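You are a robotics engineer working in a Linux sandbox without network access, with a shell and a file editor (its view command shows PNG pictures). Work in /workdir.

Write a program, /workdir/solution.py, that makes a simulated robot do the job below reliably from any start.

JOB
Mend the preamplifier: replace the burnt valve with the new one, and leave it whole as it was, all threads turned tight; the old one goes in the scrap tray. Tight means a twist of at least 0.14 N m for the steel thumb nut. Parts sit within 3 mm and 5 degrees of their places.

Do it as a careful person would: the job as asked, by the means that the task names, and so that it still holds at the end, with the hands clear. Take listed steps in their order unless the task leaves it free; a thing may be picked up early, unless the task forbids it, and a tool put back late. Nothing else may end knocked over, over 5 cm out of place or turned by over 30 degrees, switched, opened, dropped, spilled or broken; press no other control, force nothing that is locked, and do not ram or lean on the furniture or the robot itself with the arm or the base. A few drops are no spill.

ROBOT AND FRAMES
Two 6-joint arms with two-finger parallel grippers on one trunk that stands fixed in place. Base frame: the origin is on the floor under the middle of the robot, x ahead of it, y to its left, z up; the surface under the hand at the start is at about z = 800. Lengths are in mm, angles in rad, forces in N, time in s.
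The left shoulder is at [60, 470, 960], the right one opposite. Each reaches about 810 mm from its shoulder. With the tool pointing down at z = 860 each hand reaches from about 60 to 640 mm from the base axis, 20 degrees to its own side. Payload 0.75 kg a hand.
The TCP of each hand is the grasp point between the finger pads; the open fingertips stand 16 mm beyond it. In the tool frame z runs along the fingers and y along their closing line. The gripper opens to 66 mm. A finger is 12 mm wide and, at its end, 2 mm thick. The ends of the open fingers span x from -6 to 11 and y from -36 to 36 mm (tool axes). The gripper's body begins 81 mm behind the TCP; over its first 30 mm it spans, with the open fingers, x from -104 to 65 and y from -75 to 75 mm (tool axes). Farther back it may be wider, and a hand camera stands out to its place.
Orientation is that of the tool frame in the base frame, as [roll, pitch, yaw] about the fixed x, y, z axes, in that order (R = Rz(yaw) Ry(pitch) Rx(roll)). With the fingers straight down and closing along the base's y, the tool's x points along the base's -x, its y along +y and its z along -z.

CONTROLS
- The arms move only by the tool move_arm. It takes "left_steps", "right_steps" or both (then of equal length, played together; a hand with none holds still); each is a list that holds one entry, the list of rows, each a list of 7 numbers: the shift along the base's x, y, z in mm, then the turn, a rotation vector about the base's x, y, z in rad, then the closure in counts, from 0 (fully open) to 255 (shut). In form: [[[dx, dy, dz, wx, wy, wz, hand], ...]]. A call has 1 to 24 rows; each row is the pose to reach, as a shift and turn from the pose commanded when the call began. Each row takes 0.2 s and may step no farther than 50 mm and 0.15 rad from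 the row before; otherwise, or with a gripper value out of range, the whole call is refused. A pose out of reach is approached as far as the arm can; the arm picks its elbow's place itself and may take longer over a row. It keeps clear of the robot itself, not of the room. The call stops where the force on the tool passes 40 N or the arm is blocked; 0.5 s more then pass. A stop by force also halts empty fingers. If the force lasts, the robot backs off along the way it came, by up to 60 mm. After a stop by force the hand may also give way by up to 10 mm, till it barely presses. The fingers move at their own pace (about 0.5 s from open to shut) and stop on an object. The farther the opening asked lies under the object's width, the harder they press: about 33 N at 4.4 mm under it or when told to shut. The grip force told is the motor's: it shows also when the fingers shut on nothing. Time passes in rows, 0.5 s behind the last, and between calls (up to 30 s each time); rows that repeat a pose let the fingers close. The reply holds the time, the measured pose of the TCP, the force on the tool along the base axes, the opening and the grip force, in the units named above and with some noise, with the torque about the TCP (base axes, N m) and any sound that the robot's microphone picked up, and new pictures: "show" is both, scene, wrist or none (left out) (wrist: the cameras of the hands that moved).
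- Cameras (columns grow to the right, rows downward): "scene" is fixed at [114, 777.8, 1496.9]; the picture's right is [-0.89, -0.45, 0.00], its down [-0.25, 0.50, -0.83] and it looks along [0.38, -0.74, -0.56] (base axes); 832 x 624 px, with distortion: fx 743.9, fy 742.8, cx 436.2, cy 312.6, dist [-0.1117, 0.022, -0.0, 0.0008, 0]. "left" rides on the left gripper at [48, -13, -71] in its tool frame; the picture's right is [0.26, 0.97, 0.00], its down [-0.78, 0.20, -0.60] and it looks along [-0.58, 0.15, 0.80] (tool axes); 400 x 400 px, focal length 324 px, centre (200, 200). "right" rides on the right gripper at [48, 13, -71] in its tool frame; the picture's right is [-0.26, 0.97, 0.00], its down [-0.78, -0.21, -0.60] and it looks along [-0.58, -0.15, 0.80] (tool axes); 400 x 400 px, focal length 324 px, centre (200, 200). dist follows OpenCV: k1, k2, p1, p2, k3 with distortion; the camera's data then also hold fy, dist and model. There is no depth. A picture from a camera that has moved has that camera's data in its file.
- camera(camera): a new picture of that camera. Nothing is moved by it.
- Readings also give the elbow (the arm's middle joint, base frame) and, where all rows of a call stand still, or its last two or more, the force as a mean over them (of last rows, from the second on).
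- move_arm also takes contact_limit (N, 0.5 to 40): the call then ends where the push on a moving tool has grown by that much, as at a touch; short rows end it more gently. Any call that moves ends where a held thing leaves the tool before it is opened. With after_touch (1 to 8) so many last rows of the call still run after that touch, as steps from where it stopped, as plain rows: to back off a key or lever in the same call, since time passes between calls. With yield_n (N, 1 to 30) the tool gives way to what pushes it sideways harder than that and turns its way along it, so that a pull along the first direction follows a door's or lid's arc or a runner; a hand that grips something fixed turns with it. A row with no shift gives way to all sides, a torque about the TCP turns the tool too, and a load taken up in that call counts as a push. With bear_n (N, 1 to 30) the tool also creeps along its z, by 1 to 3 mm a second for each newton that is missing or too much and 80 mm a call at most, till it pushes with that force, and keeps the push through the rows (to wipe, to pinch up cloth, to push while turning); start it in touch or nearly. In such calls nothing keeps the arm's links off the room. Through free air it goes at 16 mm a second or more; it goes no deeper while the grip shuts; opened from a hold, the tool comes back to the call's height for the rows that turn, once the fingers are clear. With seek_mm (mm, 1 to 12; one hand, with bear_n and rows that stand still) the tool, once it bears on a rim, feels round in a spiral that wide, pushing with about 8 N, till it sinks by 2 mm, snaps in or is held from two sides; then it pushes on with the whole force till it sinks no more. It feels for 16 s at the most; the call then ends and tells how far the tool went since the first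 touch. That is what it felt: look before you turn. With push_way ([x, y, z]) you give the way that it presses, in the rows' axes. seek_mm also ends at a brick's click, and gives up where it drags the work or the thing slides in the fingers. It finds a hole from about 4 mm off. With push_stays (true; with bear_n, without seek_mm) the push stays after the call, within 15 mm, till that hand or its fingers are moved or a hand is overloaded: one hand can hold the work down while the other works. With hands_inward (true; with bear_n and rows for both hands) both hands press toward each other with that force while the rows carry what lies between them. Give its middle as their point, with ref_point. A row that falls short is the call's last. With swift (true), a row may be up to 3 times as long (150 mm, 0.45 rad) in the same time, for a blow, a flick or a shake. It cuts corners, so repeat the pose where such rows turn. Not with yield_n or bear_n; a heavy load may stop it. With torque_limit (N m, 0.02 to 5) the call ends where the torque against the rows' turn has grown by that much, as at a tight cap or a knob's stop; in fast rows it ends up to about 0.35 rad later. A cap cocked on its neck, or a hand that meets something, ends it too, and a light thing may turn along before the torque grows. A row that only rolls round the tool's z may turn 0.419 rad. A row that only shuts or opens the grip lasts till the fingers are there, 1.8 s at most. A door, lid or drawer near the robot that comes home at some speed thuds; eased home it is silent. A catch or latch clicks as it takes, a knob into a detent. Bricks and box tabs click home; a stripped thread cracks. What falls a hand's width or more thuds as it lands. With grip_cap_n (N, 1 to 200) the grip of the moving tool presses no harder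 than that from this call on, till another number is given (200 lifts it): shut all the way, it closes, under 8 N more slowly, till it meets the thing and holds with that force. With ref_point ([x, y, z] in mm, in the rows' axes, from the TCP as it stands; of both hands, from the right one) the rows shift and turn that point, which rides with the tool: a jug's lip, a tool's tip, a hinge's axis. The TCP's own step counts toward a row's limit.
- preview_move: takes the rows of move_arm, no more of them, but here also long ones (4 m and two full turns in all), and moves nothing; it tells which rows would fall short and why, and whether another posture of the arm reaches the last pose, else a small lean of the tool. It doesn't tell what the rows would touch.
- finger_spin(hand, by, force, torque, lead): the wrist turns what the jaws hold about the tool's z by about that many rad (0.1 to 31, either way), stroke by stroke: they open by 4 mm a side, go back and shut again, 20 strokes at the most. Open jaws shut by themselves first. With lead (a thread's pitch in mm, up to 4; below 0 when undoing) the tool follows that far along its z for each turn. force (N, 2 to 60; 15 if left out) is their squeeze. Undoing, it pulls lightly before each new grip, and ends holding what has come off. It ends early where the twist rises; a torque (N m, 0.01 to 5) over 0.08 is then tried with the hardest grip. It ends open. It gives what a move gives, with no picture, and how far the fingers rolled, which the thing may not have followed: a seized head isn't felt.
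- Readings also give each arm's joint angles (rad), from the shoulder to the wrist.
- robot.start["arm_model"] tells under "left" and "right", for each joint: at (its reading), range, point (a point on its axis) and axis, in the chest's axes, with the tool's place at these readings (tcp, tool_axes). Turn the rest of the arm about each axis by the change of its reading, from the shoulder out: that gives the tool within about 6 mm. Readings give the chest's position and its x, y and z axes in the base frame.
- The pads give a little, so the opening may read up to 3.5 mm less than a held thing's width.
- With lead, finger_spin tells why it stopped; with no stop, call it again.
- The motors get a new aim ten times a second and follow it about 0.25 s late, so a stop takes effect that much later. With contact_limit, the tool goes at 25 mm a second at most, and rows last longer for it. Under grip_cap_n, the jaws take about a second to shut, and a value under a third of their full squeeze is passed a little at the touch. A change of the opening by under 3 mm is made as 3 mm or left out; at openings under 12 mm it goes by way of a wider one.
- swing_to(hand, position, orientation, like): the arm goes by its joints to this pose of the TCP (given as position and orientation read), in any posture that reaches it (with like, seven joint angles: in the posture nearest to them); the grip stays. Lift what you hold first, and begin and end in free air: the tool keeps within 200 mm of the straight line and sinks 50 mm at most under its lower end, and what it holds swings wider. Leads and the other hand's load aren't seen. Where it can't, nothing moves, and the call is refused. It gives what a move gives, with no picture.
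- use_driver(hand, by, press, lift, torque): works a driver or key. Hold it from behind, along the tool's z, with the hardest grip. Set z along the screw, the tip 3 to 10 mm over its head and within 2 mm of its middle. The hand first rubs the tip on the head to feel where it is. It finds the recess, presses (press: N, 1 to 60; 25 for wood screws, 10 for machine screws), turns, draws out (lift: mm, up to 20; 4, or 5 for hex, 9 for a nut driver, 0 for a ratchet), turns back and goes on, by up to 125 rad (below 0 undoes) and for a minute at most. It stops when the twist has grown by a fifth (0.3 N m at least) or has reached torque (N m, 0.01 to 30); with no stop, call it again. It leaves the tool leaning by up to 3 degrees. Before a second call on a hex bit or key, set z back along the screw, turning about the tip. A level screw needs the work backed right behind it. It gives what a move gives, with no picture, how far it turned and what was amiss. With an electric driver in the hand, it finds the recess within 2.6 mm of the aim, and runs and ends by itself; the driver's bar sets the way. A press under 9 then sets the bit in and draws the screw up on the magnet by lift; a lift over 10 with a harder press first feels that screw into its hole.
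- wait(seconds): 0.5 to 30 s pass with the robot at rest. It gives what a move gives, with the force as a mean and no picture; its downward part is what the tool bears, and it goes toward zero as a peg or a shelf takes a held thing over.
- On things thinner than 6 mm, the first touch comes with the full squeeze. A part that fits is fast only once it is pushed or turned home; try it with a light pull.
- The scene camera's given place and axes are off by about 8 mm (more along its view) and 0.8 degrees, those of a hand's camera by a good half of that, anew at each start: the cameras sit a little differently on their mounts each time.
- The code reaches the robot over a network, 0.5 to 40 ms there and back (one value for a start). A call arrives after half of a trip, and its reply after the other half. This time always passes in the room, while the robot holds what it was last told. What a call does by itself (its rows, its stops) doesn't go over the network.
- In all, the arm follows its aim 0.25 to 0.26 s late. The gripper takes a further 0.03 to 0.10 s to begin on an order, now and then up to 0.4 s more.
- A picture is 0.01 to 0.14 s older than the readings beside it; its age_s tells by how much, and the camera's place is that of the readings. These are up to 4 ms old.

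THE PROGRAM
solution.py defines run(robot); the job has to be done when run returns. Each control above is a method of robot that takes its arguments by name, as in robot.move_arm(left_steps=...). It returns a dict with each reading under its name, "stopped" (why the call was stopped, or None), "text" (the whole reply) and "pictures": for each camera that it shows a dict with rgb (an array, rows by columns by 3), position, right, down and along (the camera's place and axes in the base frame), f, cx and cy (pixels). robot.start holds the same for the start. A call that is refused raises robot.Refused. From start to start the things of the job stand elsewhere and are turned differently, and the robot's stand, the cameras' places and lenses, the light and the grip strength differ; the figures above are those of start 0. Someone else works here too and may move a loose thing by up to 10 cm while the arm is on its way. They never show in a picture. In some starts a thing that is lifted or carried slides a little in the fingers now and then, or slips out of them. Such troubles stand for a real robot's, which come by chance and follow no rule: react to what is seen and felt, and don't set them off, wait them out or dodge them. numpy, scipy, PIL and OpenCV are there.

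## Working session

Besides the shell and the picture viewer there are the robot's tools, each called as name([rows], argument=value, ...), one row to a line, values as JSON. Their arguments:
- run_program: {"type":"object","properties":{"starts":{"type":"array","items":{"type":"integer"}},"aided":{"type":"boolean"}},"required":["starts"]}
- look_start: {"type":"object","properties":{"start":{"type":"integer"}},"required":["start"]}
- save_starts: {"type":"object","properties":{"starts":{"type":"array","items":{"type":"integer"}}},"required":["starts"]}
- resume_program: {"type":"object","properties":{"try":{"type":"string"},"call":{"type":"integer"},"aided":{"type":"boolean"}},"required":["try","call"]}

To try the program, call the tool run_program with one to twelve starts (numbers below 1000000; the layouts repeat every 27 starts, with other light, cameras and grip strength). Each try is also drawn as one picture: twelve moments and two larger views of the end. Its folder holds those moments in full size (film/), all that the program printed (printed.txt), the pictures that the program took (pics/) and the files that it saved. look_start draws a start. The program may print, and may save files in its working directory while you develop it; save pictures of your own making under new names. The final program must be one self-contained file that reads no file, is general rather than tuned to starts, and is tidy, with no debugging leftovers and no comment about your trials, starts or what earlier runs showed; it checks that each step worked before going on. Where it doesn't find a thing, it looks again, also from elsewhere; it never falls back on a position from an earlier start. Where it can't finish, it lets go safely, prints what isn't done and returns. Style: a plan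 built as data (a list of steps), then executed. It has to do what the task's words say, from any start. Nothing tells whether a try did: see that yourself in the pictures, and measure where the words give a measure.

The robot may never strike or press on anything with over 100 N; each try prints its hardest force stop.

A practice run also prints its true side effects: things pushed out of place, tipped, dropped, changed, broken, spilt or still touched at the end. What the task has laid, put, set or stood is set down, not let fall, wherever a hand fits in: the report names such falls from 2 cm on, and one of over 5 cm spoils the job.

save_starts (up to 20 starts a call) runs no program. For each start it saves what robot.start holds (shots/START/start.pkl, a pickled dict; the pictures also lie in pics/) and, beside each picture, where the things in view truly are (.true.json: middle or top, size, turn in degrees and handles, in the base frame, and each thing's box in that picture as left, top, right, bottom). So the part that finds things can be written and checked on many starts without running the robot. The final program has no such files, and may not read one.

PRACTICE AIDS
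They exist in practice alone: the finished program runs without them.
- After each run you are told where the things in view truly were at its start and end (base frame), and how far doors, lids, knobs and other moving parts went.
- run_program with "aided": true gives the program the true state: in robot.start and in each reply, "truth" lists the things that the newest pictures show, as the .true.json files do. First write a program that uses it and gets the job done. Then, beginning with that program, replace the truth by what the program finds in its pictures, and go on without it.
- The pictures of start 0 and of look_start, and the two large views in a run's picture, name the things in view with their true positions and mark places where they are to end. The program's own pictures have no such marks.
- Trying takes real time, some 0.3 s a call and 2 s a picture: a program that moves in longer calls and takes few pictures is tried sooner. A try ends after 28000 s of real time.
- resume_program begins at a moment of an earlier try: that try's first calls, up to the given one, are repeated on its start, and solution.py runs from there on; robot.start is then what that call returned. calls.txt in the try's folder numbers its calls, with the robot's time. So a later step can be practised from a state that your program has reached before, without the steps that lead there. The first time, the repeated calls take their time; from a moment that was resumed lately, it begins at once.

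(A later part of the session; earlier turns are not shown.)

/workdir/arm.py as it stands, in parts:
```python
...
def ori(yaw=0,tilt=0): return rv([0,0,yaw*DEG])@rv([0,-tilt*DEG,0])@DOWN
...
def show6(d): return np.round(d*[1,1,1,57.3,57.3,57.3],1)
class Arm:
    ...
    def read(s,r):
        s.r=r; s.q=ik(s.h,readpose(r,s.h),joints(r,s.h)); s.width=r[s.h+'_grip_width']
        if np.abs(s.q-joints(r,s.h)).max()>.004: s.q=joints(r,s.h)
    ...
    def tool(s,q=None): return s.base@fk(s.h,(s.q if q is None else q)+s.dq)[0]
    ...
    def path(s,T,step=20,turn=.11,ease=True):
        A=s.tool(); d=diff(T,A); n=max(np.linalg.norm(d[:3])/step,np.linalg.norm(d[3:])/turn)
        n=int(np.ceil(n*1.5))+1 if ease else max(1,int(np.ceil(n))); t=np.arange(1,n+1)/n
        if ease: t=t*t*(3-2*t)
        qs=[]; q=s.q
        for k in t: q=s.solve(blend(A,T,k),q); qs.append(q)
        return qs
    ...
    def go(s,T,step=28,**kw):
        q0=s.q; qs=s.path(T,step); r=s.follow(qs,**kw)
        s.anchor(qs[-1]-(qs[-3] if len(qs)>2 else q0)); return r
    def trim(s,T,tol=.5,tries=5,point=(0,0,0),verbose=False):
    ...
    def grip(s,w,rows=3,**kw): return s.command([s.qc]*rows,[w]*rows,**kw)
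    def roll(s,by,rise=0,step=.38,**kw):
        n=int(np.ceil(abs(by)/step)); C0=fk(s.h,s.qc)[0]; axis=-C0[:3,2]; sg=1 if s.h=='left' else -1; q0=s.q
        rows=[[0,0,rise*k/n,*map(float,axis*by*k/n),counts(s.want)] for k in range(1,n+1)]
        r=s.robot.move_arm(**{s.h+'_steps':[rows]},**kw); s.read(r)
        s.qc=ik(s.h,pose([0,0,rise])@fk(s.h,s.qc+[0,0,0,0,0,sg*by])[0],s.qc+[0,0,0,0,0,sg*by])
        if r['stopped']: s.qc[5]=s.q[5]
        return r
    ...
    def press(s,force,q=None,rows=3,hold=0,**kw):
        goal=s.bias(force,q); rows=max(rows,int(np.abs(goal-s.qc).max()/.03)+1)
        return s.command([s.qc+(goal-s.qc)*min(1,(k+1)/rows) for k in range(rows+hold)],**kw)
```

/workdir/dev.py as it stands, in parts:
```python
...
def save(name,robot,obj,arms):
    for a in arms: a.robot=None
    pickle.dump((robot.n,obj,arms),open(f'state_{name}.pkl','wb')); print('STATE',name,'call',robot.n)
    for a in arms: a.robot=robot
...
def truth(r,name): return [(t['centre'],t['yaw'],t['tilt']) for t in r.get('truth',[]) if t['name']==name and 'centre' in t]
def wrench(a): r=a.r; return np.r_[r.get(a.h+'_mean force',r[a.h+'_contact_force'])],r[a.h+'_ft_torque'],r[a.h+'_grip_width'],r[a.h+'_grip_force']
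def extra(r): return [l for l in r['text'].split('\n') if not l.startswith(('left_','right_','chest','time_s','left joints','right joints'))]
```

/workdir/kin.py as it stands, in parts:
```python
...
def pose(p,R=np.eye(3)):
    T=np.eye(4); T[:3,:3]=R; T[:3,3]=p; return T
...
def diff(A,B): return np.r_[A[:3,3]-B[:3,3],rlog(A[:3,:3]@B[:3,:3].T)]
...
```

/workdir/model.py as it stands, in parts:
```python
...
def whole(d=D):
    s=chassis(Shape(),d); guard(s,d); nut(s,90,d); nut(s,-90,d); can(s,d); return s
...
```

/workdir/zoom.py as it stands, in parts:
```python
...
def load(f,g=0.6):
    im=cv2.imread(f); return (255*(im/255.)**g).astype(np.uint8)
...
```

```bash
cd /workdir; cat kin.py vis.py
```

```text
import numpy as np
from scipy.spatial.transform import Rotation as Rot
def rv(w): return Rot.from_rotvec(w).as_matrix()
def rlog(R): return Rot.from_matrix(R).as_rotvec()
def pose(p,R=np.eye(3)):
    T=np.eye(4); T[:3,:3]=R; T[:3,3]=p; return T
def readpose(r,h): return pose(r[h+'_position'],Rot.from_euler('xyz',r[h+'_orientation']).as_matrix())
def joints(r,h): return np.array(r[h+'_joint angles'])[[0,1,3,4,5,6]]
LINKS=np.array([[0,0,0],[0,0,0],[59.55,0,300],[0,0,300],[0,0,0],[0,0,0]],float)
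def fk(h,q,tool=199.7):
    s=1 if h=='left' else -1
    axes=np.array([[0,0,-s],[0,1,0],[0,1,0],[0,0,-s],[0,1,0],[0,0,-s]],float)
    p=np.array([60,470.*s,960]); R=np.eye(3); P=[];A=[]
    for l,a,v in zip(LINKS,axes,q):
        p=p+R@l; P.append(p); A.append(R@a); R=R@rv(a*v)
    p=p+R@[0,0,tool]
    J=np.vstack([np.cross(A,p-np.array(P)).T,np.array(A).T])
    return pose(p,R),J
def diff(A,B): return np.r_[A[:3,3]-B[:3,3],rlog(A[:3,:3]@B[:3,:3].T)]
def ik(h,T,q):
    q=np.array(q,float)
    for i in range(30):
        F,J=fk(h,q); e=diff(T,F)
        if np.abs(e).max()<1e-5: break
        q+=np.clip(np.linalg.solve(J,e),-.3,.3)
    return q
import numpy as np, cv2
from kin import *
inv=np.linalg.inv
def apply(T,X): return X@T[:3,:3].T+T[:3,3]
def unit(v): return v/np.maximum(np.linalg.norm(v,axis=-1,keepdims=True),1e-9)
def nudge(T,d): return pose(T[:3,3]+d[:3],rv(d[3:])@T[:3,:3])
def sample(img,uv):
    shp=uv.shape[:-1]; m=(uv.reshape(-1,shp[-1] if len(shp)>1 else 1,2)-0.5).astype(np.float32)
    return cv2.remap(img,m,None,cv2.INTER_LINEAR,borderMode=cv2.BORDER_CONSTANT).reshape(*shp,-1)
class View:
    def __init__(s,pic):
        s.rgb=np.ascontiguousarray(pic['rgb']); s.h,s.w=s.rgb.shape[:2]
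        s.f=np.array([pic['f'],pic.get('fy',pic['f'])]); s.c=np.array([pic['cx'],pic['cy']]); s.k=pic.get('dist',[0,0])
        u,_,vt=np.linalg.svd(np.array([pic['right'],pic['down'],pic['along']]).T); s.given=pose(pic['position'],u@vt)
        s.tone=np.log(cv2.GaussianBlur(s.rgb.astype(np.float32),(0,0),0.9)+25)
        s.gx=cv2.Sobel(s.tone,cv2.CV_32F,1,0,scale=1/8); s.gy=cv2.Sobel(s.tone,cv2.CV_32F,0,1,scale=1/8)
        s.hidden=np.zeros((s.h,s.w),np.uint8)
    def project(s,X):
        n=X[...,:2]/np.maximum(X[...,2:],1); r2=np.minimum((n**2).sum(-1,keepdims=True),2)
        return n*(1+s.k[0]*r2+s.k[1]*r2**2)*s.f+s.c
    def shows(s,uv,m=3):
        ok=(uv>m).all(-1)&(uv<[s.w-m,s.h-m]).all(-1)
        i=np.clip(uv,0,[s.w-1,s.h-1]).astype(int)
        return ok&(s.hidden[i[...,1],i[...,0]]==0)
    def across(s,uv,n,pol):
        gx,gy=sample(s.gx,uv),sample(s.gy,uv); n=n[:,None,:,None]
        gn=gx*n[:,:,0]+gy*n[:,:,1]; gt=gy*n[:,:,0]-gx*n[:,:,1]
        a=np.linalg.norm(gn,axis=-1)
        signed=(gn*pol[:,None]).sum(-1)
        a=np.where(pol.any(1)[:,None],signed,a)
        return np.maximum(a-0.7*np.linalg.norm(gt,axis=-1),0)
class Shape:
    def __init__(s): s.X=[];s.T=[];s.P=[];s.tag=[];s.cyls=[];s.boxes=[];s.sides=[];s.name=''
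    def add(s,X,T,pol):
        s.X.append(X); s.T.append(np.broadcast_to(T,X.shape)); s.P.append(np.broadcast_to(np.array(pol,float),X.shape)); s.tag+=[s.name]*len(X)
    def line(s,a,b,pol=(0,0,0),step=2.5,n=None):
        a,b=np.array(a,float),np.array(b,float); n=n or max(1,int(round(np.linalg.norm(b-a)/step)))
        s.add(a+(np.arange(n)[:,None]+.5)/n*(b-a),unit(b-a),pol)
    def ring(s,x,y,z,r,pol=(0,0,0),n=32):
        a=np.arange(n)*2*np.pi/n; c,si=np.cos(a),np.sin(a)
        s.add(np.c_[x+r*c,y+r*si,0*a+z],np.c_[-si,c,0*a],pol)
    def cyl(s,x,y,r,z0,z1,sides=0):
        s.cyls.append((x,y,r,z0,z1))
        if sides: s.sides.append((x,y,r,z0,z1,sides,s.name))
    def box(s,x0,x1,y0,y1,z0,z1): s.boxes.append((min(x0,x1),min(y0,y1),z0,max(x0,x1),max(y0,y1),z1))
    def edges(s,eye):
        t=Shape()
        for x,y,r,z0,z1,n,t.name in s.sides:
            d=eye[:2]-(x,y); a=np.arctan2(d[1],d[0]); b=np.arccos(min(1,r/np.linalg.norm(d)))
            for c in (a-b,a+b):
                p=(x+r*np.cos(c),y+r*np.sin(c)); t.line((*p,z0),(*p,z1),n=n)
        return np.vstack(s.X+t.X),np.vstack(s.T+t.T),np.vstack(s.P+t.P),np.array(s.tag+t.tag)
    def covers(s,X,eye,slack=0.25):
        D=(eye-X)[:,None]+1e-9; P=X[:,None]; hit=np.zeros(len(X),bool)
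        if s.boxes:
            B=np.array(s.boxes,float); a=(B[:,:3]+slack-P)/D; b=(B[:,3:]-slack-P)/D
            lo=np.maximum(np.minimum(a,b).max(-1),0); hi=np.minimum(np.maximum(a,b).min(-1),1); hit|=(lo<hi).any(1)
        if s.cyls:
            C=np.array(s.cyls,float); o=P[...,:2]-C[:,:2]; A=(D[...,:2]**2).sum(-1); b=(o*D[...,:2]).sum(-1)
            q=np.sqrt(np.maximum(b*b-A*((o*o).sum(-1)-(C[:,2]-slack)**2),0))
            z0=(C[:,3]+slack-P[...,2])/D[...,2]; z1=(C[:,4]-slack-P[...,2])/D[...,2]
            lo=np.maximum(np.maximum((-b-q)/A,np.minimum(z0,z1)),0); hi=np.minimum(np.minimum((-b+q)/A,np.maximum(z0,z1)),1); hit|=(lo<hi).any(1)
        return hit
def visible(view,shape,cam,gap=3.0):
    X,T,P,tag=shape.edges(cam[:3,3]); C=inv(cam); Xc=apply(C,X); uv=view.project(Xc)
    t=view.project(apply(C,X+T))-uv
    ok=(Xc[:,2]>10)&view.shows(uv)&(np.linalg.norm(t,axis=1)*Xc[:,2]/view.f[0]>0.15)
    i=np.flatnonzero(ok); i=i[~shape.covers(X[i],cam[:3,3])]
    t=unit(t[i]); return i,X[i],uv[i],np.c_[t[:,1],-t[:,0]],P[i],tag[i]
def match(view,uv,n,pol,reach,floor=0.025):
    s=np.arange(-reach-1,reach+1.01,0.5); pts=uv[:,None]+s[None,:,None]*n[:,None]; t=np.c_[-n[:,1],n[:,0]][:,None]
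    a=sum(view.across(pts+k*t,n,pol) for k in (-1.2,0,1.2))/3*view.shows(pts,1)
    m=a[:,1:-1]; peak=(m>=a[:,:-2])&(m>a[:,2:])&(m>floor)
    sc=peak*np.sqrt(np.minimum(m,0.3))*np.exp(-0.5*(s[1:-1]/(0.6*reach))**2); j=sc.argmax(1); r=np.arange(len(uv))
    l,c,h=a[r,j],a[r,j+1],a[r,j+2]
    off=s[j+1]+0.25*(l-h)/np.minimum(l-2*c+h,-1e-9)
    w=np.where(sc[r,j]>0,np.minimum(c/0.08,1),0)
    return np.where(w>0,off,0),w
def slide(view,uv,n,pol,span,step=2):
    g=np.arange(-span,span+1,step,dtype=float); S=np.stack(np.meshgrid(g,g),-1).reshape(-1,2)
    k=slice(None,None,max(1,len(uv)//400))
    a=np.minimum(view.across(uv[k,None]+S,n[k],pol[k]),0.1).mean(0).reshape(len(g),len(g))
    a=cv2.GaussianBlur(a.astype(np.float32),(0,0),0.7); pk=np.flatnonzero((a==cv2.dilate(a,np.ones((3,3)))).ravel())
    return S[pk[np.argsort(-a.ravel()[pk])]]
def jac(view,cam,X,n):
    f=lambda d:(view.project(apply(inv(nudge(cam,d)),X))*n).sum(1); z=f(np.zeros(6)); h=np.r_[[1e-2]*3,[1e-4]*3]
    return np.stack([(f(np.eye(6)[k]*h[k])-z)/h[k] for k in range(6)],1)
def align(view,shape,cam0,prior,reaches=(6,4,3,2,2),start=None):
    cam=cam0 if start is None else start; H=np.zeros((6,6)); sup=0; N=0
    for reach in reaches:
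        _,X,uv,n,pol,_=visible(view,shape,cam); N=len(X)
        if N<8: return cam0,np.zeros((6,6)),0,N
        off,w=match(view,uv,n,pol,reach); J=jac(view,cam,X,n); d=np.zeros(6); e=diff(cam,cam0)
        for _ in range(5):
            r=off-J@d; W=w/(1+(r/(0.25*reach))**2)**2*0.25
            H=J.T@(W[:,None]*J); d=np.linalg.solve(H+prior,J.T@(W*off)-prior@e)
        cam=nudge(cam,d); sup=float(((np.abs(off-J@d)<1)*w).mean())
    return cam,H,sup,N
def draw(view,shape,cam,k=2,im=None,col=(0,255,0)):
    if im is None: im=cv2.resize((255*(view.rgb[...,::-1]/255.)**.65).astype(np.uint8),None,fx=k,fy=k,interpolation=cv2.INTER_CUBIC)
    _,X,uv,n,pol,_=visible(view,shape,cam)
    if len(uv):
        off,w=match(view,uv,n,pol,2)
        for p,o,ww in zip(uv,off,w): cv2.circle(im,tuple(np.round(p*k*16-8).astype(int)),16,col if ww>0 and abs(o)<1 else (0,0,255),-1,cv2.LINE_AA,4)
    return im
```

```bash
cd /workdir; cat model.py arm.py dev.py solution.py
```

```text
from vis import *
D=dict(xf=-44.5,xb=106,yb=110,zb=858.5,zc=859.5,xcf=-46,xcb=108,yc=120,zf=815,cx=80,cy=77.5,cz=901,cr=12.5,tx0=61,tx1=102,ty=42,tz=909,kx=-57,ky=76,kz=839,
  lip=75,lipz=925,lipb=925,rail=23,bar=2.8,pitch=13.2,barz=941.8,gw=25,gz=941.5,gl=105,rw=26,canr=14,canh=5,canz=921,nutr=10.8,nuth=2.5,postr=4,sockr=12,sockz=863,canb=861)
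D.update(xf=-44,xb=105,yb=110,zb=859.4,zc=860.5,xcf=-46,xcb=106.5,yc=119.8,cx=80.5,cy=78,cz=901.8,cr=13.3,lipz=925.5,bar=3,barz=942,gw=25.9,gz=941.8,canr=14.2,canh=5.9,nutr=11.4,postr=4.6)
BLUE=np.array([-1,0,1])/2**.5; LIGHT=np.ones(3)/3**.5
def chassis(s,d=D):
    xf,xb,yb,zb,zc,yc,xcf,xcb=[d[k] for k in 'xf xb yb zb zc yc xcf xcb'.split()]
    s.box(xf,xb,-yb,yb,815,zb); s.box(d['tx0'],d['tx1'],-d['ty'],d['ty'],zb,d['tz'])
    s.name='front'; s.line((xf,yb,zb),(xf,-yb,zb),BLUE,n=90)
    s.name='back'; s.line((xb,-yb,zb),(xb,yb,zb),BLUE,n=70)
    for k in(-1,1):
        s.box(xcf,xcb,k*yb,k*yc,815,zc)
        s.name='inner'; s.line((xf,k*yb,zc),(xb,k*yb,zc),-k*BLUE,n=60)
        s.name='outer'; s.line((xcf,k*yc,zc),(xcb,k*yc,zc),n=60)
        s.name='cheekend'; s.line((xcf,k*yb,818),(xcf,k*yb,zc-2),n=14); s.line((xcf,k*yc,818),(xcf,k*yc,zc-2),n=14); s.line((xcb,k*yc,818),(xcb,k*yc,zc-2),n=14)
        s.name='foot'; s.line((xcf,k*yc,d['zf']),(xcb,k*yc,d['zf']),n=30)
        s.name='cap'; s.cyl(d['cx'],k*d['cy'],d['cr'],zb,d['cz']); s.ring(d['cx'],k*d['cy'],d['cz'],d['cr'])
        s.name='post'; s.cyl(0,k*90,d['postr'],zb,940,sides=20)
        s.cyl(0,k*50,11,zb,928); s.box(d['kx'],xf,k*d['ky']-10,k*d['ky']+10,d['kz']-10,d['kz']+10)
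    return s
def guard(s,d=D):
    z=d['gz']; lip=d['lip']; r=d['rail']; w=d['gw']; rw=d['rw']; gl=d['gl']
    for k in(-1,1):
        h=d['lipz']
        s.box(-w,w,k*lip,k*gl,z-1.5,z); s.box(k*r,k*rw,-lip,lip,h,z)
        s.name='gend'; s.line((-w,k*gl,z),(w,k*gl,z),n=20); s.name='gin'; s.line((-r,k*lip,z),(r,k*lip,z),n=16)
        s.name='gside'; s.line((k*w,-gl,z),(k*w,-lip,z),n=12); s.line((k*w,gl,z),(k*w,lip,z),n=12)
        s.name='grail'; s.line((k*rw,-lip,z),(k*rw,lip,z),n=40)
        s.name='glip'; s.line((k*rw,-lip,h),(k*rw,lip,h),n=50)
    s.name='bars'
    for i in range(-5,6):
        y=i*d['pitch']; s.box(-r,r,y-d['bar'],y+d['bar'],d['barz']-1.5,d['barz'])
        for k in(-1,1) if d.get('bars',1) else (): s.line((-r,y+k*d['bar'],d['barz']),(r,y+k*d['bar'],d['barz']),n=8)
    return s
def nut(s,y,d=D,z=956):
    s.name='nut'; s.cyl(0,y,d['nutr'],z-14,z); s.ring(0,y,z,d['nutr'],n=40); s.name='nuth'; s.ring(0,y,z,d['nuth'],n=12); return s
def can(s,d=D):
    s.name='can'; s.cyl(0,0,d['canr'],d['canb'],d['canz'],sides=16); s.ring(0,0,d['canz'],d['canr'],n=40); s.ring(0,0,d['canz'],d['canh'],n=20); s.name='canb'; s.ring(0,0,d['canb'],d['canr'],n=40); return s
def whole(d=D):
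    s=chassis(Shape(),d); guard(s,d); nut(s,90,d); nut(s,-90,d); can(s,d); return s
def finger(w,k,back):
    return np.array([[x,k*(w/2+y),16-t] for t in (0,back) for x in (8.2+.2*t,-1.4-.36*t) for y in (.05+.1*t,2.05+.45*t)])
def finger_hull(view,mount,w,k,back):
    return cv2.convexHull(view.project(apply(inv(mount),finger(w,k,back))).astype(np.float32),returnPoints=False).ravel()
def hide_fingers(view,mount,w,pad=5):
    for k in(-1,1):
        V=np.vstack([finger(w,k,52),[[34,k*(w/2+y),-34] for y in(5,32)],[[-24,k*(w/2+y),-50] for y in(6,32)]])
        uv=view.project(apply(inv(mount),V))
        cv2.fillConvexPoly(view.hidden,cv2.convexHull(np.round(uv).astype(np.int32)),1)
    view.hidden=cv2.dilate(view.hidden,cv2.getStructuringElement(cv2.MORPH_ELLIPSE,(2*pad+1,)*2))
def finger_shape(view,mount,w):
    s=Shape()
    for k in(-1,1):
        V=finger(w,k,42); h=finger_hull(view,mount,w,k,42)
        for a,b in zip(h,np.roll(h,-1)):
            if min(a,b)<4: s.line(V[a],V[b],LIGHT,step=.5 if max(a,b)<4 else 1)
    return s
def fit_mount(shots,given):
    prior=np.diag(1/np.array([4,4,4,.006,.006,.006])**2); mount=given
    for reach in (30,20,12,8,5,3,2,2):
        Js=[];os=[];ws=[]
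        for v,w in shots:
            _,X,uv,n,pol,_=visible(v,finger_shape(v,mount,w),mount); off,wt=match(v,uv,n,pol,reach,0.05)
            Js.append(jac(v,mount,X,n)); os.append(off); ws.append(wt)
        J,off,wt=np.vstack(Js),np.concatenate(os),np.concatenate(ws); d=np.zeros(6)
        for _ in range(6):
            W=.25*wt/(1+((off-J@d)/(.3*reach))**2)**2; d=np.linalg.solve(J.T@(W[:,None]*J)+prior,J.T@(W*off)-prior@diff(mount,given))
        mount=nudge(mount,d)
    return mount,float(((np.abs(off-J@d)<1)*wt).mean())
def search(view,shape,cam0,prior,span=40,tries=2,rolls=(0,)):
    best=(cam0,np.zeros((6,6)),0,0)
    for roll in rolls:
        cam=nudge(cam0,np.r_[0,0,0,cam0[:3,2]*roll])
        _,X,uv,n,pol,_=visible(view,shape,cam)
        if len(X)<20: continue
        for s in slide(view,uv,n,pol,span)[:tries]:
            w=cam[:3,:3]@np.array([s[1],-s[0],0])/view.f[0]*0.85
            r=align(view,shape,cam0,prior,(8,6,5,4,3,2,2) if span>12 else (5,4,3,2,2),nudge(cam,np.r_[0,0,0,w]))
            if r[2]*r[3]**.5>best[2]*best[3]**.5: best=r
    return best
from model import *
np.set_printoptions(precision=1,suppress=True,linewidth=200)
DOWN=np.diag([-1.,1,-1]); DEG=np.pi/180
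def ori(yaw=0,tilt=0): return rv([0,0,yaw*DEG])@rv([0,-tilt*DEG,0])@DOWN
def counts(w): return float(np.clip(255*(1-w/66),0,255))
def blend(A,B,t): return nudge(A,diff(B,A)*t)
def show6(d): return np.round(d*[1,1,1,57.3,57.3,57.3],1)
class Arm:
    def __init__(s,robot,h,base):
        s.robot=robot; s.h=h; s.base=base; s.dq=np.zeros(6); s.read(robot.start); s.want=66; s.calls=0
        s.mount=inv(readpose(robot.start,h))@View(robot.start['pictures'][h]).given
        s.qc=s.q-s.lag(s.q)[0]
        s.P=np.diag(np.r_[np.array([1.5,1.2,1.5,3,3,2.5])*DEG,[.7]*3,[.2*DEG]*3,15,15,4,.4*DEG,.4*DEG,2*DEG]**2); s.qseen=s.q
    def read(s,r):
        s.r=r; s.q=ik(s.h,readpose(r,s.h),joints(r,s.h)); s.width=r[s.h+'_grip_width']
        if np.abs(s.q-joints(r,s.h)).max()>.004: s.q=joints(r,s.h)
    def lag(s,q):
        r=59.55*np.cos(q[1])+300*np.sin(q[1])+300*np.sin(q[1]+q[2])
        return np.array([0,.038*r,8.5,0,0,0])/1e3,np.array([2,.027*r,7,3,3,2])/1e3
    def tool(s,q=None): return s.base@fk(s.h,(s.q if q is None else q)+s.dq)[0]
    def solve(s,T,q=None): return ik(s.h,inv(s.base)@T,(s.q if q is None else q)+s.dq)-s.dq
    def command(s,qcs,widths=None,**kw):
        C0=fk(s.h,s.qc)[0]; widths=[s.want]*len(qcs) if widths is None else widths
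        rows=[[*map(float,diff(fk(s.h,q)[0],C0)),counts(w)] for q,w in zip(qcs,widths)]
        r=s.robot.move_arm(**{s.h+'_steps':[rows]},**kw); s.want=widths[-1]; s.qc=qcs[-1]; s.read(r); return r
    def follow(s,qs,hold=1,width=None,**kw):
        qcs=[]; at=s.q.copy(); mid,half=s.lag(s.q); side=np.clip((s.qc+mid-s.q)/half,-1.3,1.3); start=s.q
        for q in qs:
            step=q-at; go=np.abs(step)>4e-4; side=np.where(go,np.sign(step),side); at=np.where(go,q,at)
            mid,half=s.lag(q); qcs.append(at-mid+side*half)
        qcs+=[qcs[-1]]*hold
        if width is not None: s.want=width
        for k in range(0,len(qcs),24):
            r=s.command(qcs[k:k+24],**kw)
            if r['stopped']: print('STOP',r['stopped']); s.qc=s.q-s.lag(s.q)[0]; return r
        return r
    def path(s,T,step=20,turn=.11,ease=True):
        A=s.tool(); d=diff(T,A); n=max(np.linalg.norm(d[:3])/step,np.linalg.norm(d[3:])/turn)
        n=int(np.ceil(n*1.5))+1 if ease else max(1,int(np.ceil(n))); t=np.arange(1,n+1)/n
        if ease: t=t*t*(3-2*t)
        qs=[]; q=s.q
        for k in t: q=s.solve(blend(A,T,k),q); qs.append(q)
        return qs
    def anchor(s,moved):
        mid,half=s.lag(s.q); s.qc=np.where(np.abs(moved)>.004,s.q-mid+np.sign(moved)*half,s.qc)
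    def go(s,T,step=28,**kw):
        q0=s.q; qs=s.path(T,step); r=s.follow(qs,**kw)
        s.anchor(qs[-1]-(qs[-3] if len(qs)>2 else q0)); return r
    def trim(s,T,tol=.5,tries=5,point=(0,0,0),verbose=False):
        P=pose(point)
        for k in range(tries):
            e=diff(T@P,s.tool()@P)
            if verbose: print('   trim',show6(e))
            if np.linalg.norm(e[:3])<tol and np.linalg.norm(e[3:])<.7*DEG: break
            J=np.stack([diff(s.tool(s.q+1e-4*d)@P,s.tool()@P)/1e-4 for d in np.eye(6)],1); w=np.array([1,1,1,40,40,40])
            A=J*w[:,None]; d=np.linalg.solve(A.T@A+np.diag([20,60,40,10,10,5])**2,A.T@(e*w))
            mid,half=s.lag(s.q); side=np.clip((s.qc+mid-s.q)/half,-1,1); act=np.abs(d)>5e-4
            slack=np.maximum(.8-side*np.sign(d),0)*np.sign(d)*half; q0=s.q
            goal=s.qc+act*(slack+d); s.command([s.qc+act*(slack+d/2),goal,goal])
        return e
    def cam(s): return s.tool()@s.mount
    def picture(s):
        r=s.robot.camera(camera=s.h); v=View(r['pictures'][s.h]); hide_fingers(v,s.mount,s.width); return v
    def shift(s,x):
        M=nudge(s.mount,x[6:12]); c=np.array([0,0,900.]); R=rv(x[15:]); return s.dq+x[:6],M,pose(c+x[12:15]-R@c,R)@s.base
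    def look(s,shape,view=None,wide=False):
        v=view or s.picture(); cam0=s.cam()
        def f(x): dq,M,B=s.shift(x); return diff(B@fk(s.h,s.q+dq)[0]@M,cam0)
        J=np.stack([f(1e-5*d)/1e-5 for d in np.eye(18)],1)
        far=min(np.abs(s.q-s.qseen).sum(),2)+.03; P=s.P+np.diag(np.r_[[.1*DEG]*6,[0]*6,[.4]*3,[.02*DEG]*3]**2)*far
        C=J@P@J.T; N=np.diag(np.r_[[.15]*3,[.05*DEG]*3]**2); prior=inv(4*C+4*N)
        cam,H,sup,n=search(v,shape,cam0,prior,44,2,(-.06,0,.06)) if wide else search(v,shape,cam0,prior,8,1)
        z=diff(cam,cam0); before=s.tool()
        if sup>.45:
            x=P@J.T@np.linalg.solve(np.eye(6)+H@(C+N),(H+prior)@z); s.P=P-P@J.T@np.linalg.solve(np.eye(6)+H@(C+N),H@J@P)
            s.dq,s.mount,s.base=s.shift(x); s.qseen=s.q
        print(' look',s.h,round(sup,2),n,show6(diff(s.tool(),before)),'at',s.tool()[:3,3])
        return v
    def grip(s,w,rows=3,**kw): return s.command([s.qc]*rows,[w]*rows,**kw)
    def roll(s,by,rise=0,step=.38,**kw):
        n=int(np.ceil(abs(by)/step)); C0=fk(s.h,s.qc)[0]; axis=-C0[:3,2]; sg=1 if s.h=='left' else -1; q0=s.q
        rows=[[0,0,rise*k/n,*map(float,axis*by*k/n),counts(s.want)] for k in range(1,n+1)]
        r=s.robot.move_arm(**{s.h+'_steps':[rows]},**kw); s.read(r)
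        s.qc=ik(s.h,pose([0,0,rise])@fk(s.h,s.qc+[0,0,0,0,0,sg*by])[0],s.qc+[0,0,0,0,0,sg*by])
        if r['stopped']: s.qc[5]=s.q[5]
        return r
    def bias(s,force,q=None):
        q=s.q if q is None else q
        J=fk(s.h,q+s.dq)[1]; return q-s.lag(q)[0]+(J[:3].T@(s.base[:3,:3].T@np.array(force,float)))/1e3/np.array([200,200,200,50,50,20])
    def press(s,force,q=None,rows=3,hold=0,**kw):
        goal=s.bias(force,q); rows=max(rows,int(np.abs(goal-s.qc).max()/.03)+1)
        return s.command([s.qc+(goal-s.qc)*min(1,(k+1)/rows) for k in range(rows+hold)],**kw)
import pickle,os,numpy as np,cv2
class Counter:
    def __init__(s,robot,n=0): s._r=robot; s.n=n; s.start=robot.start; s.Refused=robot.Refused; s.last=robot.start
    def __getattr__(s,k):
        f=getattr(s._r,k)
        def g(**kw):
            s.n+=1; s.last=f(**kw); return s.last
        return g
def save(name,robot,obj,arms):
    for a in arms: a.robot=None
    pickle.dump((robot.n,obj,arms),open(f'state_{name}.pkl','wb')); print('STATE',name,'call',robot.n)
    for a in arms: a.robot=robot
def load(path,robot):
    n,obj,arms=pickle.load(open(path,'rb')); robot=Counter(robot,n)
    for a in arms: a.robot=robot
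    return robot,obj,arms
def truth(r,name): return [(t['centre'],t['yaw'],t['tilt']) for t in r.get('truth',[]) if t['name']==name and 'centre' in t]
def wrench(a): r=a.r; return np.r_[r.get(a.h+'_mean force',r[a.h+'_contact_force'])],r[a.h+'_ft_torque'],r[a.h+'_grip_width'],r[a.h+'_grip_force']
def extra(r): return [l for l in r['text'].split('\n') if not l.startswith(('left_','right_','chest','time_s','left joints','right joints'))]
import sys; sys.path.insert(0,'/workdir')
from arm import *
import dev
def run(robot):
    robot,G,(L,R)=dev.load('/workdir/runs/006_start19/state_nut.pkl',robot); S=whole()
    T=pose([0,90,961],ori(0))
    def st(tag,pic=False):
        print(tag,round(L.r['time_s']),show6(diff(L.tool(),T)),*dev.wrench(L)[:3],dev.extra(L.r),dev.truth(robot.camera(camera='left'),'steel thumb nut')[:1] if pic else '')
    L.press([0,0,0]); L.grip(32,1); L.roll(-90*DEG); st('back')
    for k in range(32):
        L.grip(0,1); q=L.q; z=L.tool()[2,3]
        if k>=1: L.press([0,0,7],rows=1)
        L.roll(180*DEG); st('turn',k%2)
        if L.tool()[2,3]>z+2: break
        L.press([0,0,0],rows=1)
        L.grip(32,1); L.roll(-180*DEG)
        if k%4==3: L.trim(pose([1,90,961+.4*k],ori(-90)),tol=1,tries=2); L.press([0,0,0],rows=1); st('back')
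    dev.save('loose',robot,G,[L,R]); L.picture()
```

View /workdir/start0/pics/000_scene.png

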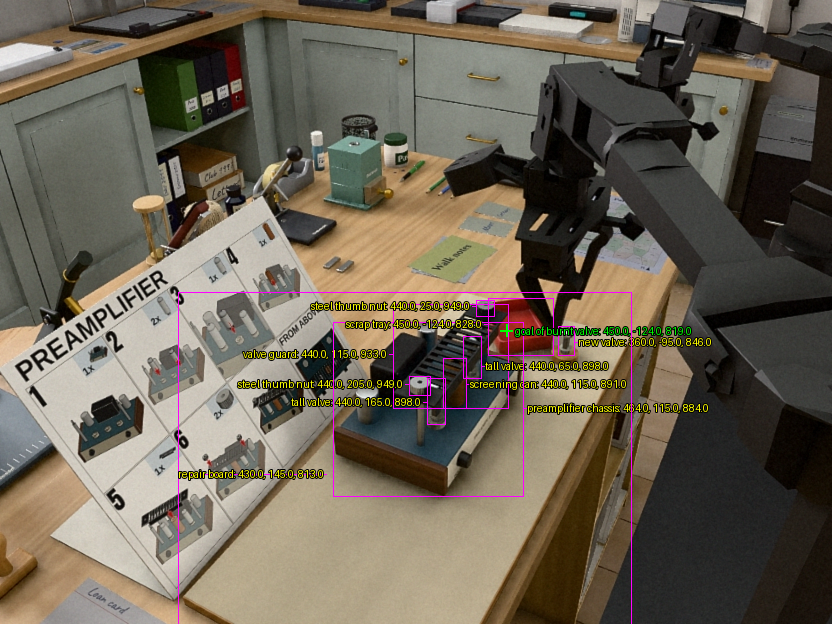

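```bash
cd /workdir; cat mont.py zoom.py; ls shots/19 shots/19/pics runs/008_start19; python3 -c "
import json
d=json.load(open('shots/19/pics/000_scene.true.json'))
for t in (d if isinstance(d,list) else d['things']): print(t)
"
```

```text
import cv2,numpy as np,pickle,sys
def montage(ims,out,cols,size=None):
    if size: ims=[cv2.resize(i,(size,int(size*i.shape[0]/i.shape[1])),interpolation=cv2.INTER_AREA) for i in ims]
    H=max(i.shape[0] for i in ims); W=max(i.shape[1] for i in ims)
    ims=[cv2.copyMakeBorder(i,0,H-i.shape[0],0,W-i.shape[1],0) for i in ims]
    while len(ims)%cols: ims.append(ims[0]*0)
    cv2.imwrite(out,np.vstack([np.hstack(ims[i:i+cols]) for i in range(0,len(ims),cols)]))
def bgr(rgb,g=0.7): return (255*(rgb[...,::-1]/255.)**g).astype(np.uint8).copy()
import cv2,numpy as np,sys
def load(f,g=0.6):
    im=cv2.imread(f); return (255*(im/255.)**g).astype(np.uint8)
if __name__=='__main__':
    out=sys.argv[1]; k=float(sys.argv[2]); cols=int(sys.argv[3]); ims=[]
    for a in sys.argv[4:]:
        f,*r=a.split(':'); im=load(f)
        if r:
            x0,y0,x1,y1=map(int,r[0].split(',')); im=im[y0:y1,x0:x1]
        im=cv2.resize(im,None,fx=k,fy=k,interpolation=cv2.INTER_CUBIC)
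        cv2.putText(im,f.split('/')[-1],(5,15),0,.5,(0,255,255),1); ims.append(im)
    H=max(i.shape[0] for i in ims); W=max(i.shape[1] for i in ims)
    ims=[cv2.copyMakeBorder(i,0,H-i.shape[0],0,W-i.shape[1],0) for i in ims]
    while len(ims)%cols: ims.append(ims[0]*0)
    cv2.imwrite(out,np.vstack([np.hstack(ims[i:i+cols]) for i in range(0,len(ims),cols)]))
runs/008_start19:
calls.txt
film
film.png
pics
printed.txt
solution.py
state_loose.pkl

shots/19:
pics
start.pkl

shots/19/pics:
000_left.json
000_left.png
000_left.true.json
000_right.json
000_right.png
000_right.true.json
000_scene.json
000_scene.png
000_scene.true.json
{'name': 'valve guard', 'centre': [390.0, 165.0, 933.0], 'size': [210.0, 52.0, 17.0], 'yaw': -90.0, 'tilt': 0, 'foot_top_z': [925.0, 942.0], 'box': [397, 318, 484, 387]}
{'name': 'tall valve', 'centre': [390.0, 215.0, 898.0], 'size': [22.0, 22.0, 71.0], 'yaw': -90.0, 'tilt': 0, 'foot_top_z': [862.0, 933.0], 'box': [422, 368, 435, 405]}
{'name': 'tall valve', 'centre': [390.0, 115.0, 898.0], 'size': [22.0, 22.0, 71.0], 'yaw': -90.0, 'tilt': 0, 'foot_top_z': [862.0, 933.0], 'box': [449, 340, 462, 375]}
{'name': 'new valve', 'centre': [310.0, -45.0, 846.0], 'size': [20.0, 20.0, 53.0], 'yaw': 90.0, 'tilt': 0, 'foot_top_z': [820.0, 873.0], 'box': [525, 338, 538, 363]}
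{'name': 'screening can', 'centre': [390.0, 165.0, 891.0], 'size': [28.0, 28.0, 60.0], 'yaw': -90.0, 'tilt': 0, 'foot_top_z': [861.0, 921.0], 'box': [434, 355, 451, 396]}
{'name': 'steel thumb nut', 'centre': [390.0, 255.0, 949.0], 'size': [22.0, 22.0, 14.0], 'yaw': -90.0, 'tilt': 0, 'foot_top_z': [942.0, 956.0], 'box': [409, 364, 424, 379]}
{'name': 'steel thumb nut', 'centre': [390.0, 75.0, 949.0], 'size': [22.0, 22.0, 14.0], 'yaw': -90.0, 'tilt': 0, 'foot_top_z': [942.0, 956.0], 'box': [459, 314, 473, 327]}
{'name': 'burnt valve', 'centre': [390.0, 165.0, 889.0], 'size': [20.0, 20.0, 53.0], 'yaw': -90.0, 'tilt': 0, 'foot_top_z': [862.0, 915.0]}
{'name': 'scrap tray', 'top': [440.0, -55.0, 819.0], 'size': [104.0, 79.0], 'yaw': 90.0}
{'name': 'preamplifier chassis', 'centre': [414.0, 165.0, 884.0], 'size': [240.0, 165.0, 138.0], 'yaw': -90.0, 'tilt': 0, 'foot_top_z': [815.0, 953.0], 'box': [350, 330, 496, 458]}
{'name': 'repair board', 'centre': [380.0, 195.0, 813.0], 'size': [680.0, 290.0, 27.0], 'yaw': -90.0, 'tilt': 0, 'foot_top_z': [800.0, 827.0], 'box': [238, 319, 581, 607]}
{'name': 'scrap tray', 'centre': [440.0, -55.0, 828.0], 'size': [110.0, 85.0, 26.0], 'yaw': 90.0, 'tilt': 0, 'foot_top_z': [815.0, 841.0], 'box': [438, 324, 500, 359]}
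{'name': 'preamplifier leaflet', 'centre': [630.0, 330.0, 933.0], 'size': [420.0, 193.0, 265.0], 'yaw': -90.0, 'tilt': 0, 'foot_top_z': [800.0, 1065.0], 'box': [119, 238, 378, 536]}
```

```bash
cd /workdir; cat > solution.py <<'EOF'
import sys; sys.path.insert(0,'/workdir')
from arm import *
import dev
def run(robot):
    robot,G,(L,R)=dev.load('/workdir/runs/008_start19/state_loose.pkl',robot); S=whole()
    T=pose([0,90,961],ori(0))
    def st(tag,pic=False):
        print(tag,round(L.r['time_s']),show6(diff(L.tool(),T)),dev.wrench(L)[0],L.r['left_ft_torque'],L.width,dev.extra(L.r),dev.truth(robot.camera(camera='left'),'steel thumb nut')[:1] if pic else '')
    st('start',1)
    L.go(pose([1,90,995],ori(90))); st('up',1)
    L.trim(pose([1,90,985],ori(90))); st('up',1)
    dev.save('nutup',robot,G,[L,R])
    L.go(pose([1,90,965],ori(90))); st('down',1)
    for k in range(16):
        L.press([0,0,-7],rows=2); st('press',k==0)
        L.roll(-180*DEG,torque_limit=.12); st('turn',1)
        if L.r['stopped']: print(L.r['stopped']); break
        L.press([0,0,0],rows=1)
        L.grip(32,1); L.roll(180*DEG); L.grip(0,1)
    dev.save('seated',robot,G,[L,R])
    for k in range(6):
        L.roll(-.02,step=.01); r=robot.wait(seconds=.5); L.read(r); st('more')
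EOF
```

```text
(no output)
```

resume_program(try="runs/008_start19", call=111, aided=true)

```text
start 19: the program ran to its end; ended at 238 s after 90 calls; force stops 0; side effects: guard nut is still touched; picture: runs/009_start19/film.png
truly, at the start (base frame, mm): valve guard middle [390.0, 165.0, 933.0], turned -90.0 degrees; tall valve middle [390.0, 215.0, 898.0], turned -90.0 degrees; tall valve middle [390.0, 115.0, 898.0], turned -90.0 degrees; new valve middle [310.0, -45.0, 846.0], turned 90.0 degrees; screening can middle [390.0, 165.0, 891.0], turned -90.0 degrees; steel thumb nut middle [390.0, 255.0, 949.0], turned -90.0 degrees; steel thumb nut middle [390.0, 75.0, 949.0], turned -90.0 degrees; burnt valve middle [390.0, 165.0, 889.0], turned -90.0 degrees; scrap tray top [440.0, -55.0, 819.0], turned 90.0 degrees; preamplifier chassis middle [414.0, 165.0, 884.0], turned -90.0 degrees; repair board middle [380.0, 195.0, 813.0], turned -90.0 degrees; scrap tray middle [440.0, -55.0, 828.0], turned 90.0 degrees; preamplifier leaflet middle [630.0, 330.0, 933.0], turned -90.0 degrees
truly, at the end (base frame, mm): valve guard middle [427.0, 169.0, 933.0], turned -107.0 degrees; tall valve middle [412.0, 121.0, 898.0], turned -107.0 degrees; new valve middle [310.0, -45.0, 846.0], turned 90.0 degrees; steel thumb nut middle [401.0, 83.0, 949.0], turned -107.0 degrees; scrap tray top [440.0, -55.0, 819.0], turned 90.0 degrees; repair board middle [380.0, 195.0, 813.0], turned -90.0 degrees; preamplifier chassis middle [450.0, 162.0, 884.0], turned -107.0 degrees; preamplifier leaflet middle [649.0, 332.0, 933.0], turned -87.0 degrees; scrap tray middle [440.0, -55.0, 828.0], turned 90.0 degrees; map sheet middle [350.0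, -530.0, 800.0], its own corners [[455.0, -381.0, 800.0], [245.0, -381.0, 800.0], [245.0, -678.0, 800.0], [455.0, -678.0, 800.0]], 100% lying open; loan card middle [580.0, 600.0, 801.0], turned -180.0 degrees; booklet middle [600.0, -260.0, 803.0], turned -97.0 degrees; booklet middle [600.0, -260.0, 801.0], turned -86.0 degrees
.2 13.5] [0.11, -0.05, -0.02] 19.1 [] 
turn 170 [  0.2   3.   -2.6   0.6  -1.3 -88.2] [-1.3  3.8 18. ] [0.26, 0.45, -0.02] 19.1 [] [([390.0, 256.0, 953.0], 114.0, 0)]
press 176 [  8.8  26.  -10.1   0.1  -1.9  94.1] [0.3 0.  5.3] [0.06, 0.27, -0.03] 0.0 [] 
turn 179 [  8.4  25.2 -12.7   2.   -0.  -85.5] [ 2.7 -1.7  3.3] [0.2, 0.23, -0.04] 0.0 [] [([390.0, 255.0, 953.0], -137.0, 0)]
press 185 [  4.7  25.7 -21.1   0.6  -1.9  94.3] [ 0.7 -0.2  5. ] [0.09, 0.15, -0.01] 0.0 [] 
turn 187 [  4.   26.4 -24.7   1.9   0.8 -85. ] [ 0.7 -0.2  1.4] [0.05, 0.05, -0.02] 0.0 [] [([435.0, 252.0, 953.0], -173.0, 0)]
press 193 [  2.5  25.7 -32.5   1.2  -1.7  95. ] [ 1.2 -0.6  3.6] [0.07, 0.17, 0.0] 0.0 [] 
turn 195 [  1.   25.6 -35.8   1.5   1.1 -84.7] [ 1.4 -0.4  0.6] [-0.19, -0.14, 0.08] 0.0 [] [([443.0, 254.0, 953.0], -175.0, 0)]
press 201 [ -0.3  25.6 -44.3   1.6  -1.2  95.4] [1.3 0.3 4.5] [0.1, 0.14, -0.02] 0.0 [] 
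turn 204 [ -2.   25.4 -47.3   1.2   1.7 -84.5] [ 2.  -0.5  3.1] [-0.04, 0.13, 0.02] 0.0 [] [([446.0, 254.0, 953.0], -176.0, 0)]
press 209 [ -4.2  24.5 -55.4   2.   -0.9  95.3] [ 1.7 -0.7  4.7] [0.17, 0.23, -0.02] 0.0 [] 
turn 212 [ -5.3  24.4 -58.7   0.9   2.  -84.4] [-1.9  1.1  0.2] [-0.07, -0.24, 0.0] 0.0 [] [([449.0, 255.0, 953.0], -177.0, 0)]
press 218 [ -6.   24.  -67.2   2.4  -0.8  95.5] [ 1.6 -0.4  4.4] [0.14, 0.21, -0.01] 0.0 [] 
turn 220 [ -7.4  23.4 -69.8   0.8   2.3 -84.3] [-0.9  0.7  0.4] [-0.05, -0.31, -0.05] 0.0 [] [([452.0, 255.0, 953.0], -178.0, 0)]
press 226 [ -6.7  21.6 -73.2   1.6  -0.7  95.9] [2.1 0.3 9.9] [-0.11, -0.22, 0.12] 0.0 [] 
turn 227 [ -4.   25.4 -72.8   1.7  -0.9  91.6] [-0.5 -0.2 -1. ] [-0.18, -0.16, 0.09] 0.0 ['stopped in row 2 (left hand): the torque grew by the amount asked; the commanded pose is now the measured one'] [([453.0, 255.0, 953.0], 177.0, 0)]
stopped in row 2 (left hand): the torque grew by the amount asked; the commanded pose is now the measured one
STATE seated call 189
more 229 [ -3.9  25.3 -73.    1.6  -0.9  90.5] [ 2.7 -1.9  1.4] [0.22, 0.16, -0.01] 0.0 [] 
more 230 [ -3.9  25.3 -73.1   1.4  -0.9  89.7] [-0.4 -0.   0. ] [-0.2, -0.17, 0.07] 0.0 [] 
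more 232 [ -3.8  25.2 -73.2   1.5  -0.7  88.5] [ 2.7 -1.9  1.6] [0.19, 0.22, -0.09] 0.0 [] 
more 234 [ -4.   25.4 -73.2   1.6  -0.8  87.5] [-2.2  1.3 -0.2] [-0.21, -0.18, 0.13] 0.0 [] 
more 236 [ -3.8  25.4 -73.3   1.4  -0.8  86.4] [ 2.8 -1.7  1.9] [0.2, 0.14, -0.03] 0.0 [] 
more 238 [ -3.4  25.8 -73.1   1.4  -0.8  85.3] [ 5.2 -2.7  1.7] [0.16, 0.16, -0.03] 0.0 []
```

```bash
cd /workdir; head -n 24 runs/009_start19/printed.txt
```

```text
start 142 [ 0.2 -1.   6.3 -0.6 -0.3 88.7] [ 3.9 -4.6 -5.3] [-0.02, 0.11, 0.0] 19.8 [] [([390.0, 256.0, 956.0], -77.0, 0)]
up 144 [ 0.2 -1.9 32.1  0.1  0.2 89.8] [ 0.6 -0.9 -5.8] [-0.12, -0.26, -0.01] 19.8 [] [([390.0, 255.0, 982.0], -76.0, 0)]
up 149 [ 0.3 -0.3 23.8 -0.2  0.3 89.9] [ 4.7 -2.6  3.9] [0.19, 0.21, 0.0] 19.8 [] [([390.0, 257.0, 973.0], -75.0, 0)]
STATE nutup call 120
down 150 [ 0.  -0.1 10.  -0.4 -0.1 90.2] [-0.2  1.1 15.1] [0.16, 0.37, -0.05] 19.5 [] [([390.0, 257.0, 960.0], -74.0, 1)]
press 151 [ 0.  -0.1 10.  -0.8 -0.2 90.2] [-4.5  3.2 12.1] [0.06, -0.32, -0.06] 19.5 [] [([390.0, 257.0, 960.0], -73.0, 1)]
turn 154 [  1.1   3.1   3.2   0.4   0.1 -89.1] [2.6 0.2 7.4] [0.29, 0.17, -0.05] 19.5 [] [([391.0, 255.0, 953.0], 110.0, 0)]
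press 160 [ 0.5  3.3  0.7 -0.3 -0.4 90.8] [ 3.6 -1.2 15.5] [0.26, 0.28, -0.1] 19.5 [] 
turn 162 [  0.3  -1.9  -0.2   0.4  -1.3 -89.2] [ 4.8 -4.9 12.4] [0.05, -0.27, -0.04] 19.5 [] [([390.0, 256.0, 953.0], -67.0, 0)]
press 168 [ 0.1 -1.6 -1.4 -1.6 -0.5 91. ] [ 0.9  0.2 13.5] [0.11, -0.05, -0.02] 19.1 [] 
turn 170 [  0.2   3.   -2.6   0.6  -1.3 -88.2] [-1.3  3.8 18. ] [0.26, 0.45, -0.02] 19.1 [] [([390.0, 256.0, 953.0], 114.0, 0)]
press 176 [  8.8  26.  -10.1   0.1  -1.9  94.1] [0.3 0.  5.3] [0.06, 0.27, -0.03] 0.0 [] 
turn 179 [  8.4  25.2 -12.7   2.   -0.  -85.5] [ 2.7 -1.7  3.3] [0.2, 0.23, -0.04] 0.0 [] [([390.0, 255.0, 953.0], -137.0, 0)]
press 185 [  4.7  25.7 -21.1   0.6  -1.9  94.3] [ 0.7 -0.2  5. ] [0.09, 0.15, -0.01] 0.0 [] 
turn 187 [  4.   26.4 -24.7   1.9   0.8 -85. ] [ 0.7 -0.2  1.4] [0.05, 0.05, -0.02] 0.0 [] [([435.0, 252.0, 953.0], -173.0, 0)]
press 193 [  2.5  25.7 -32.5   1.2  -1.7  95. ] [ 1.2 -0.6  3.6] [0.07, 0.17, 0.0] 0.0 [] 
turn 195 [  1.   25.6 -35.8   1.5   1.1 -84.7] [ 1.4 -0.4  0.6] [-0.19, -0.14, 0.08] 0.0 [] [([443.0, 254.0, 953.0], -175.0, 0)]
press 201 [ -0.3  25.6 -44.3   1.6  -1.2  95.4] [1.3 0.3 4.5] [0.1, 0.14, -0.02] 0.0 [] 
turn 204 [ -2.   25.4 -47.3   1.2   1.7 -84.5] [ 2.  -0.5  3.1] [-0.04, 0.13, 0.02] 0.0 [] [([446.0, 254.0, 953.0], -176.0, 0)]
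press 209 [ -4.2  24.5 -55.4   2.   -0.9  95.3] [ 1.7 -0.7  4.7] [0.17, 0.23, -0.02] 0.0 [] 
turn 212 [ -5.3  24.4 -58.7   0.9   2.  -84.4] [-1.9  1.1  0.2] [-0.07, -0.24, 0.0] 0.0 [] [([449.0, 255.0, 953.0], -177.0, 0)]
press 218 [ -6.   24.  -67.2   2.4  -0.8  95.5] [ 1.6 -0.4  4.4] [0.14, 0.21, -0.01] 0.0 [] 
turn 220 [ -7.4  23.4 -69.8   0.8   2.3 -84.3] [-0.9  0.7  0.4] [-0.05, -0.31, -0.05] 0.0 [] [([452.0, 255.0, 953.0], -178.0, 0)]
press 226 [ -6.7  21.6 -73.2   1.6  -0.7  95.9] [2.1 0.3 9.9] [-0.11, -0.22, 0.12] 0.0 [] 
```

```bash
cd /workdir; ls runs/009_start19/pics | grep png | head -30 | tr '\n' ' '; cd runs/009_start19/pics; python3 /workdir/zoom.py /workdir/v/a.png 1 3 $(ls *left.png | head -7 | tail -6)
```

```text
137_left.png 138_left.png 140_left.png 146_left.png 149_left.png 151_left.png 153_left.png 161_left.png 169_left.png 177_left.png 184_left.png 192_left.png 200_left.png 208_left.png 215_left.png 223_left.png 
```

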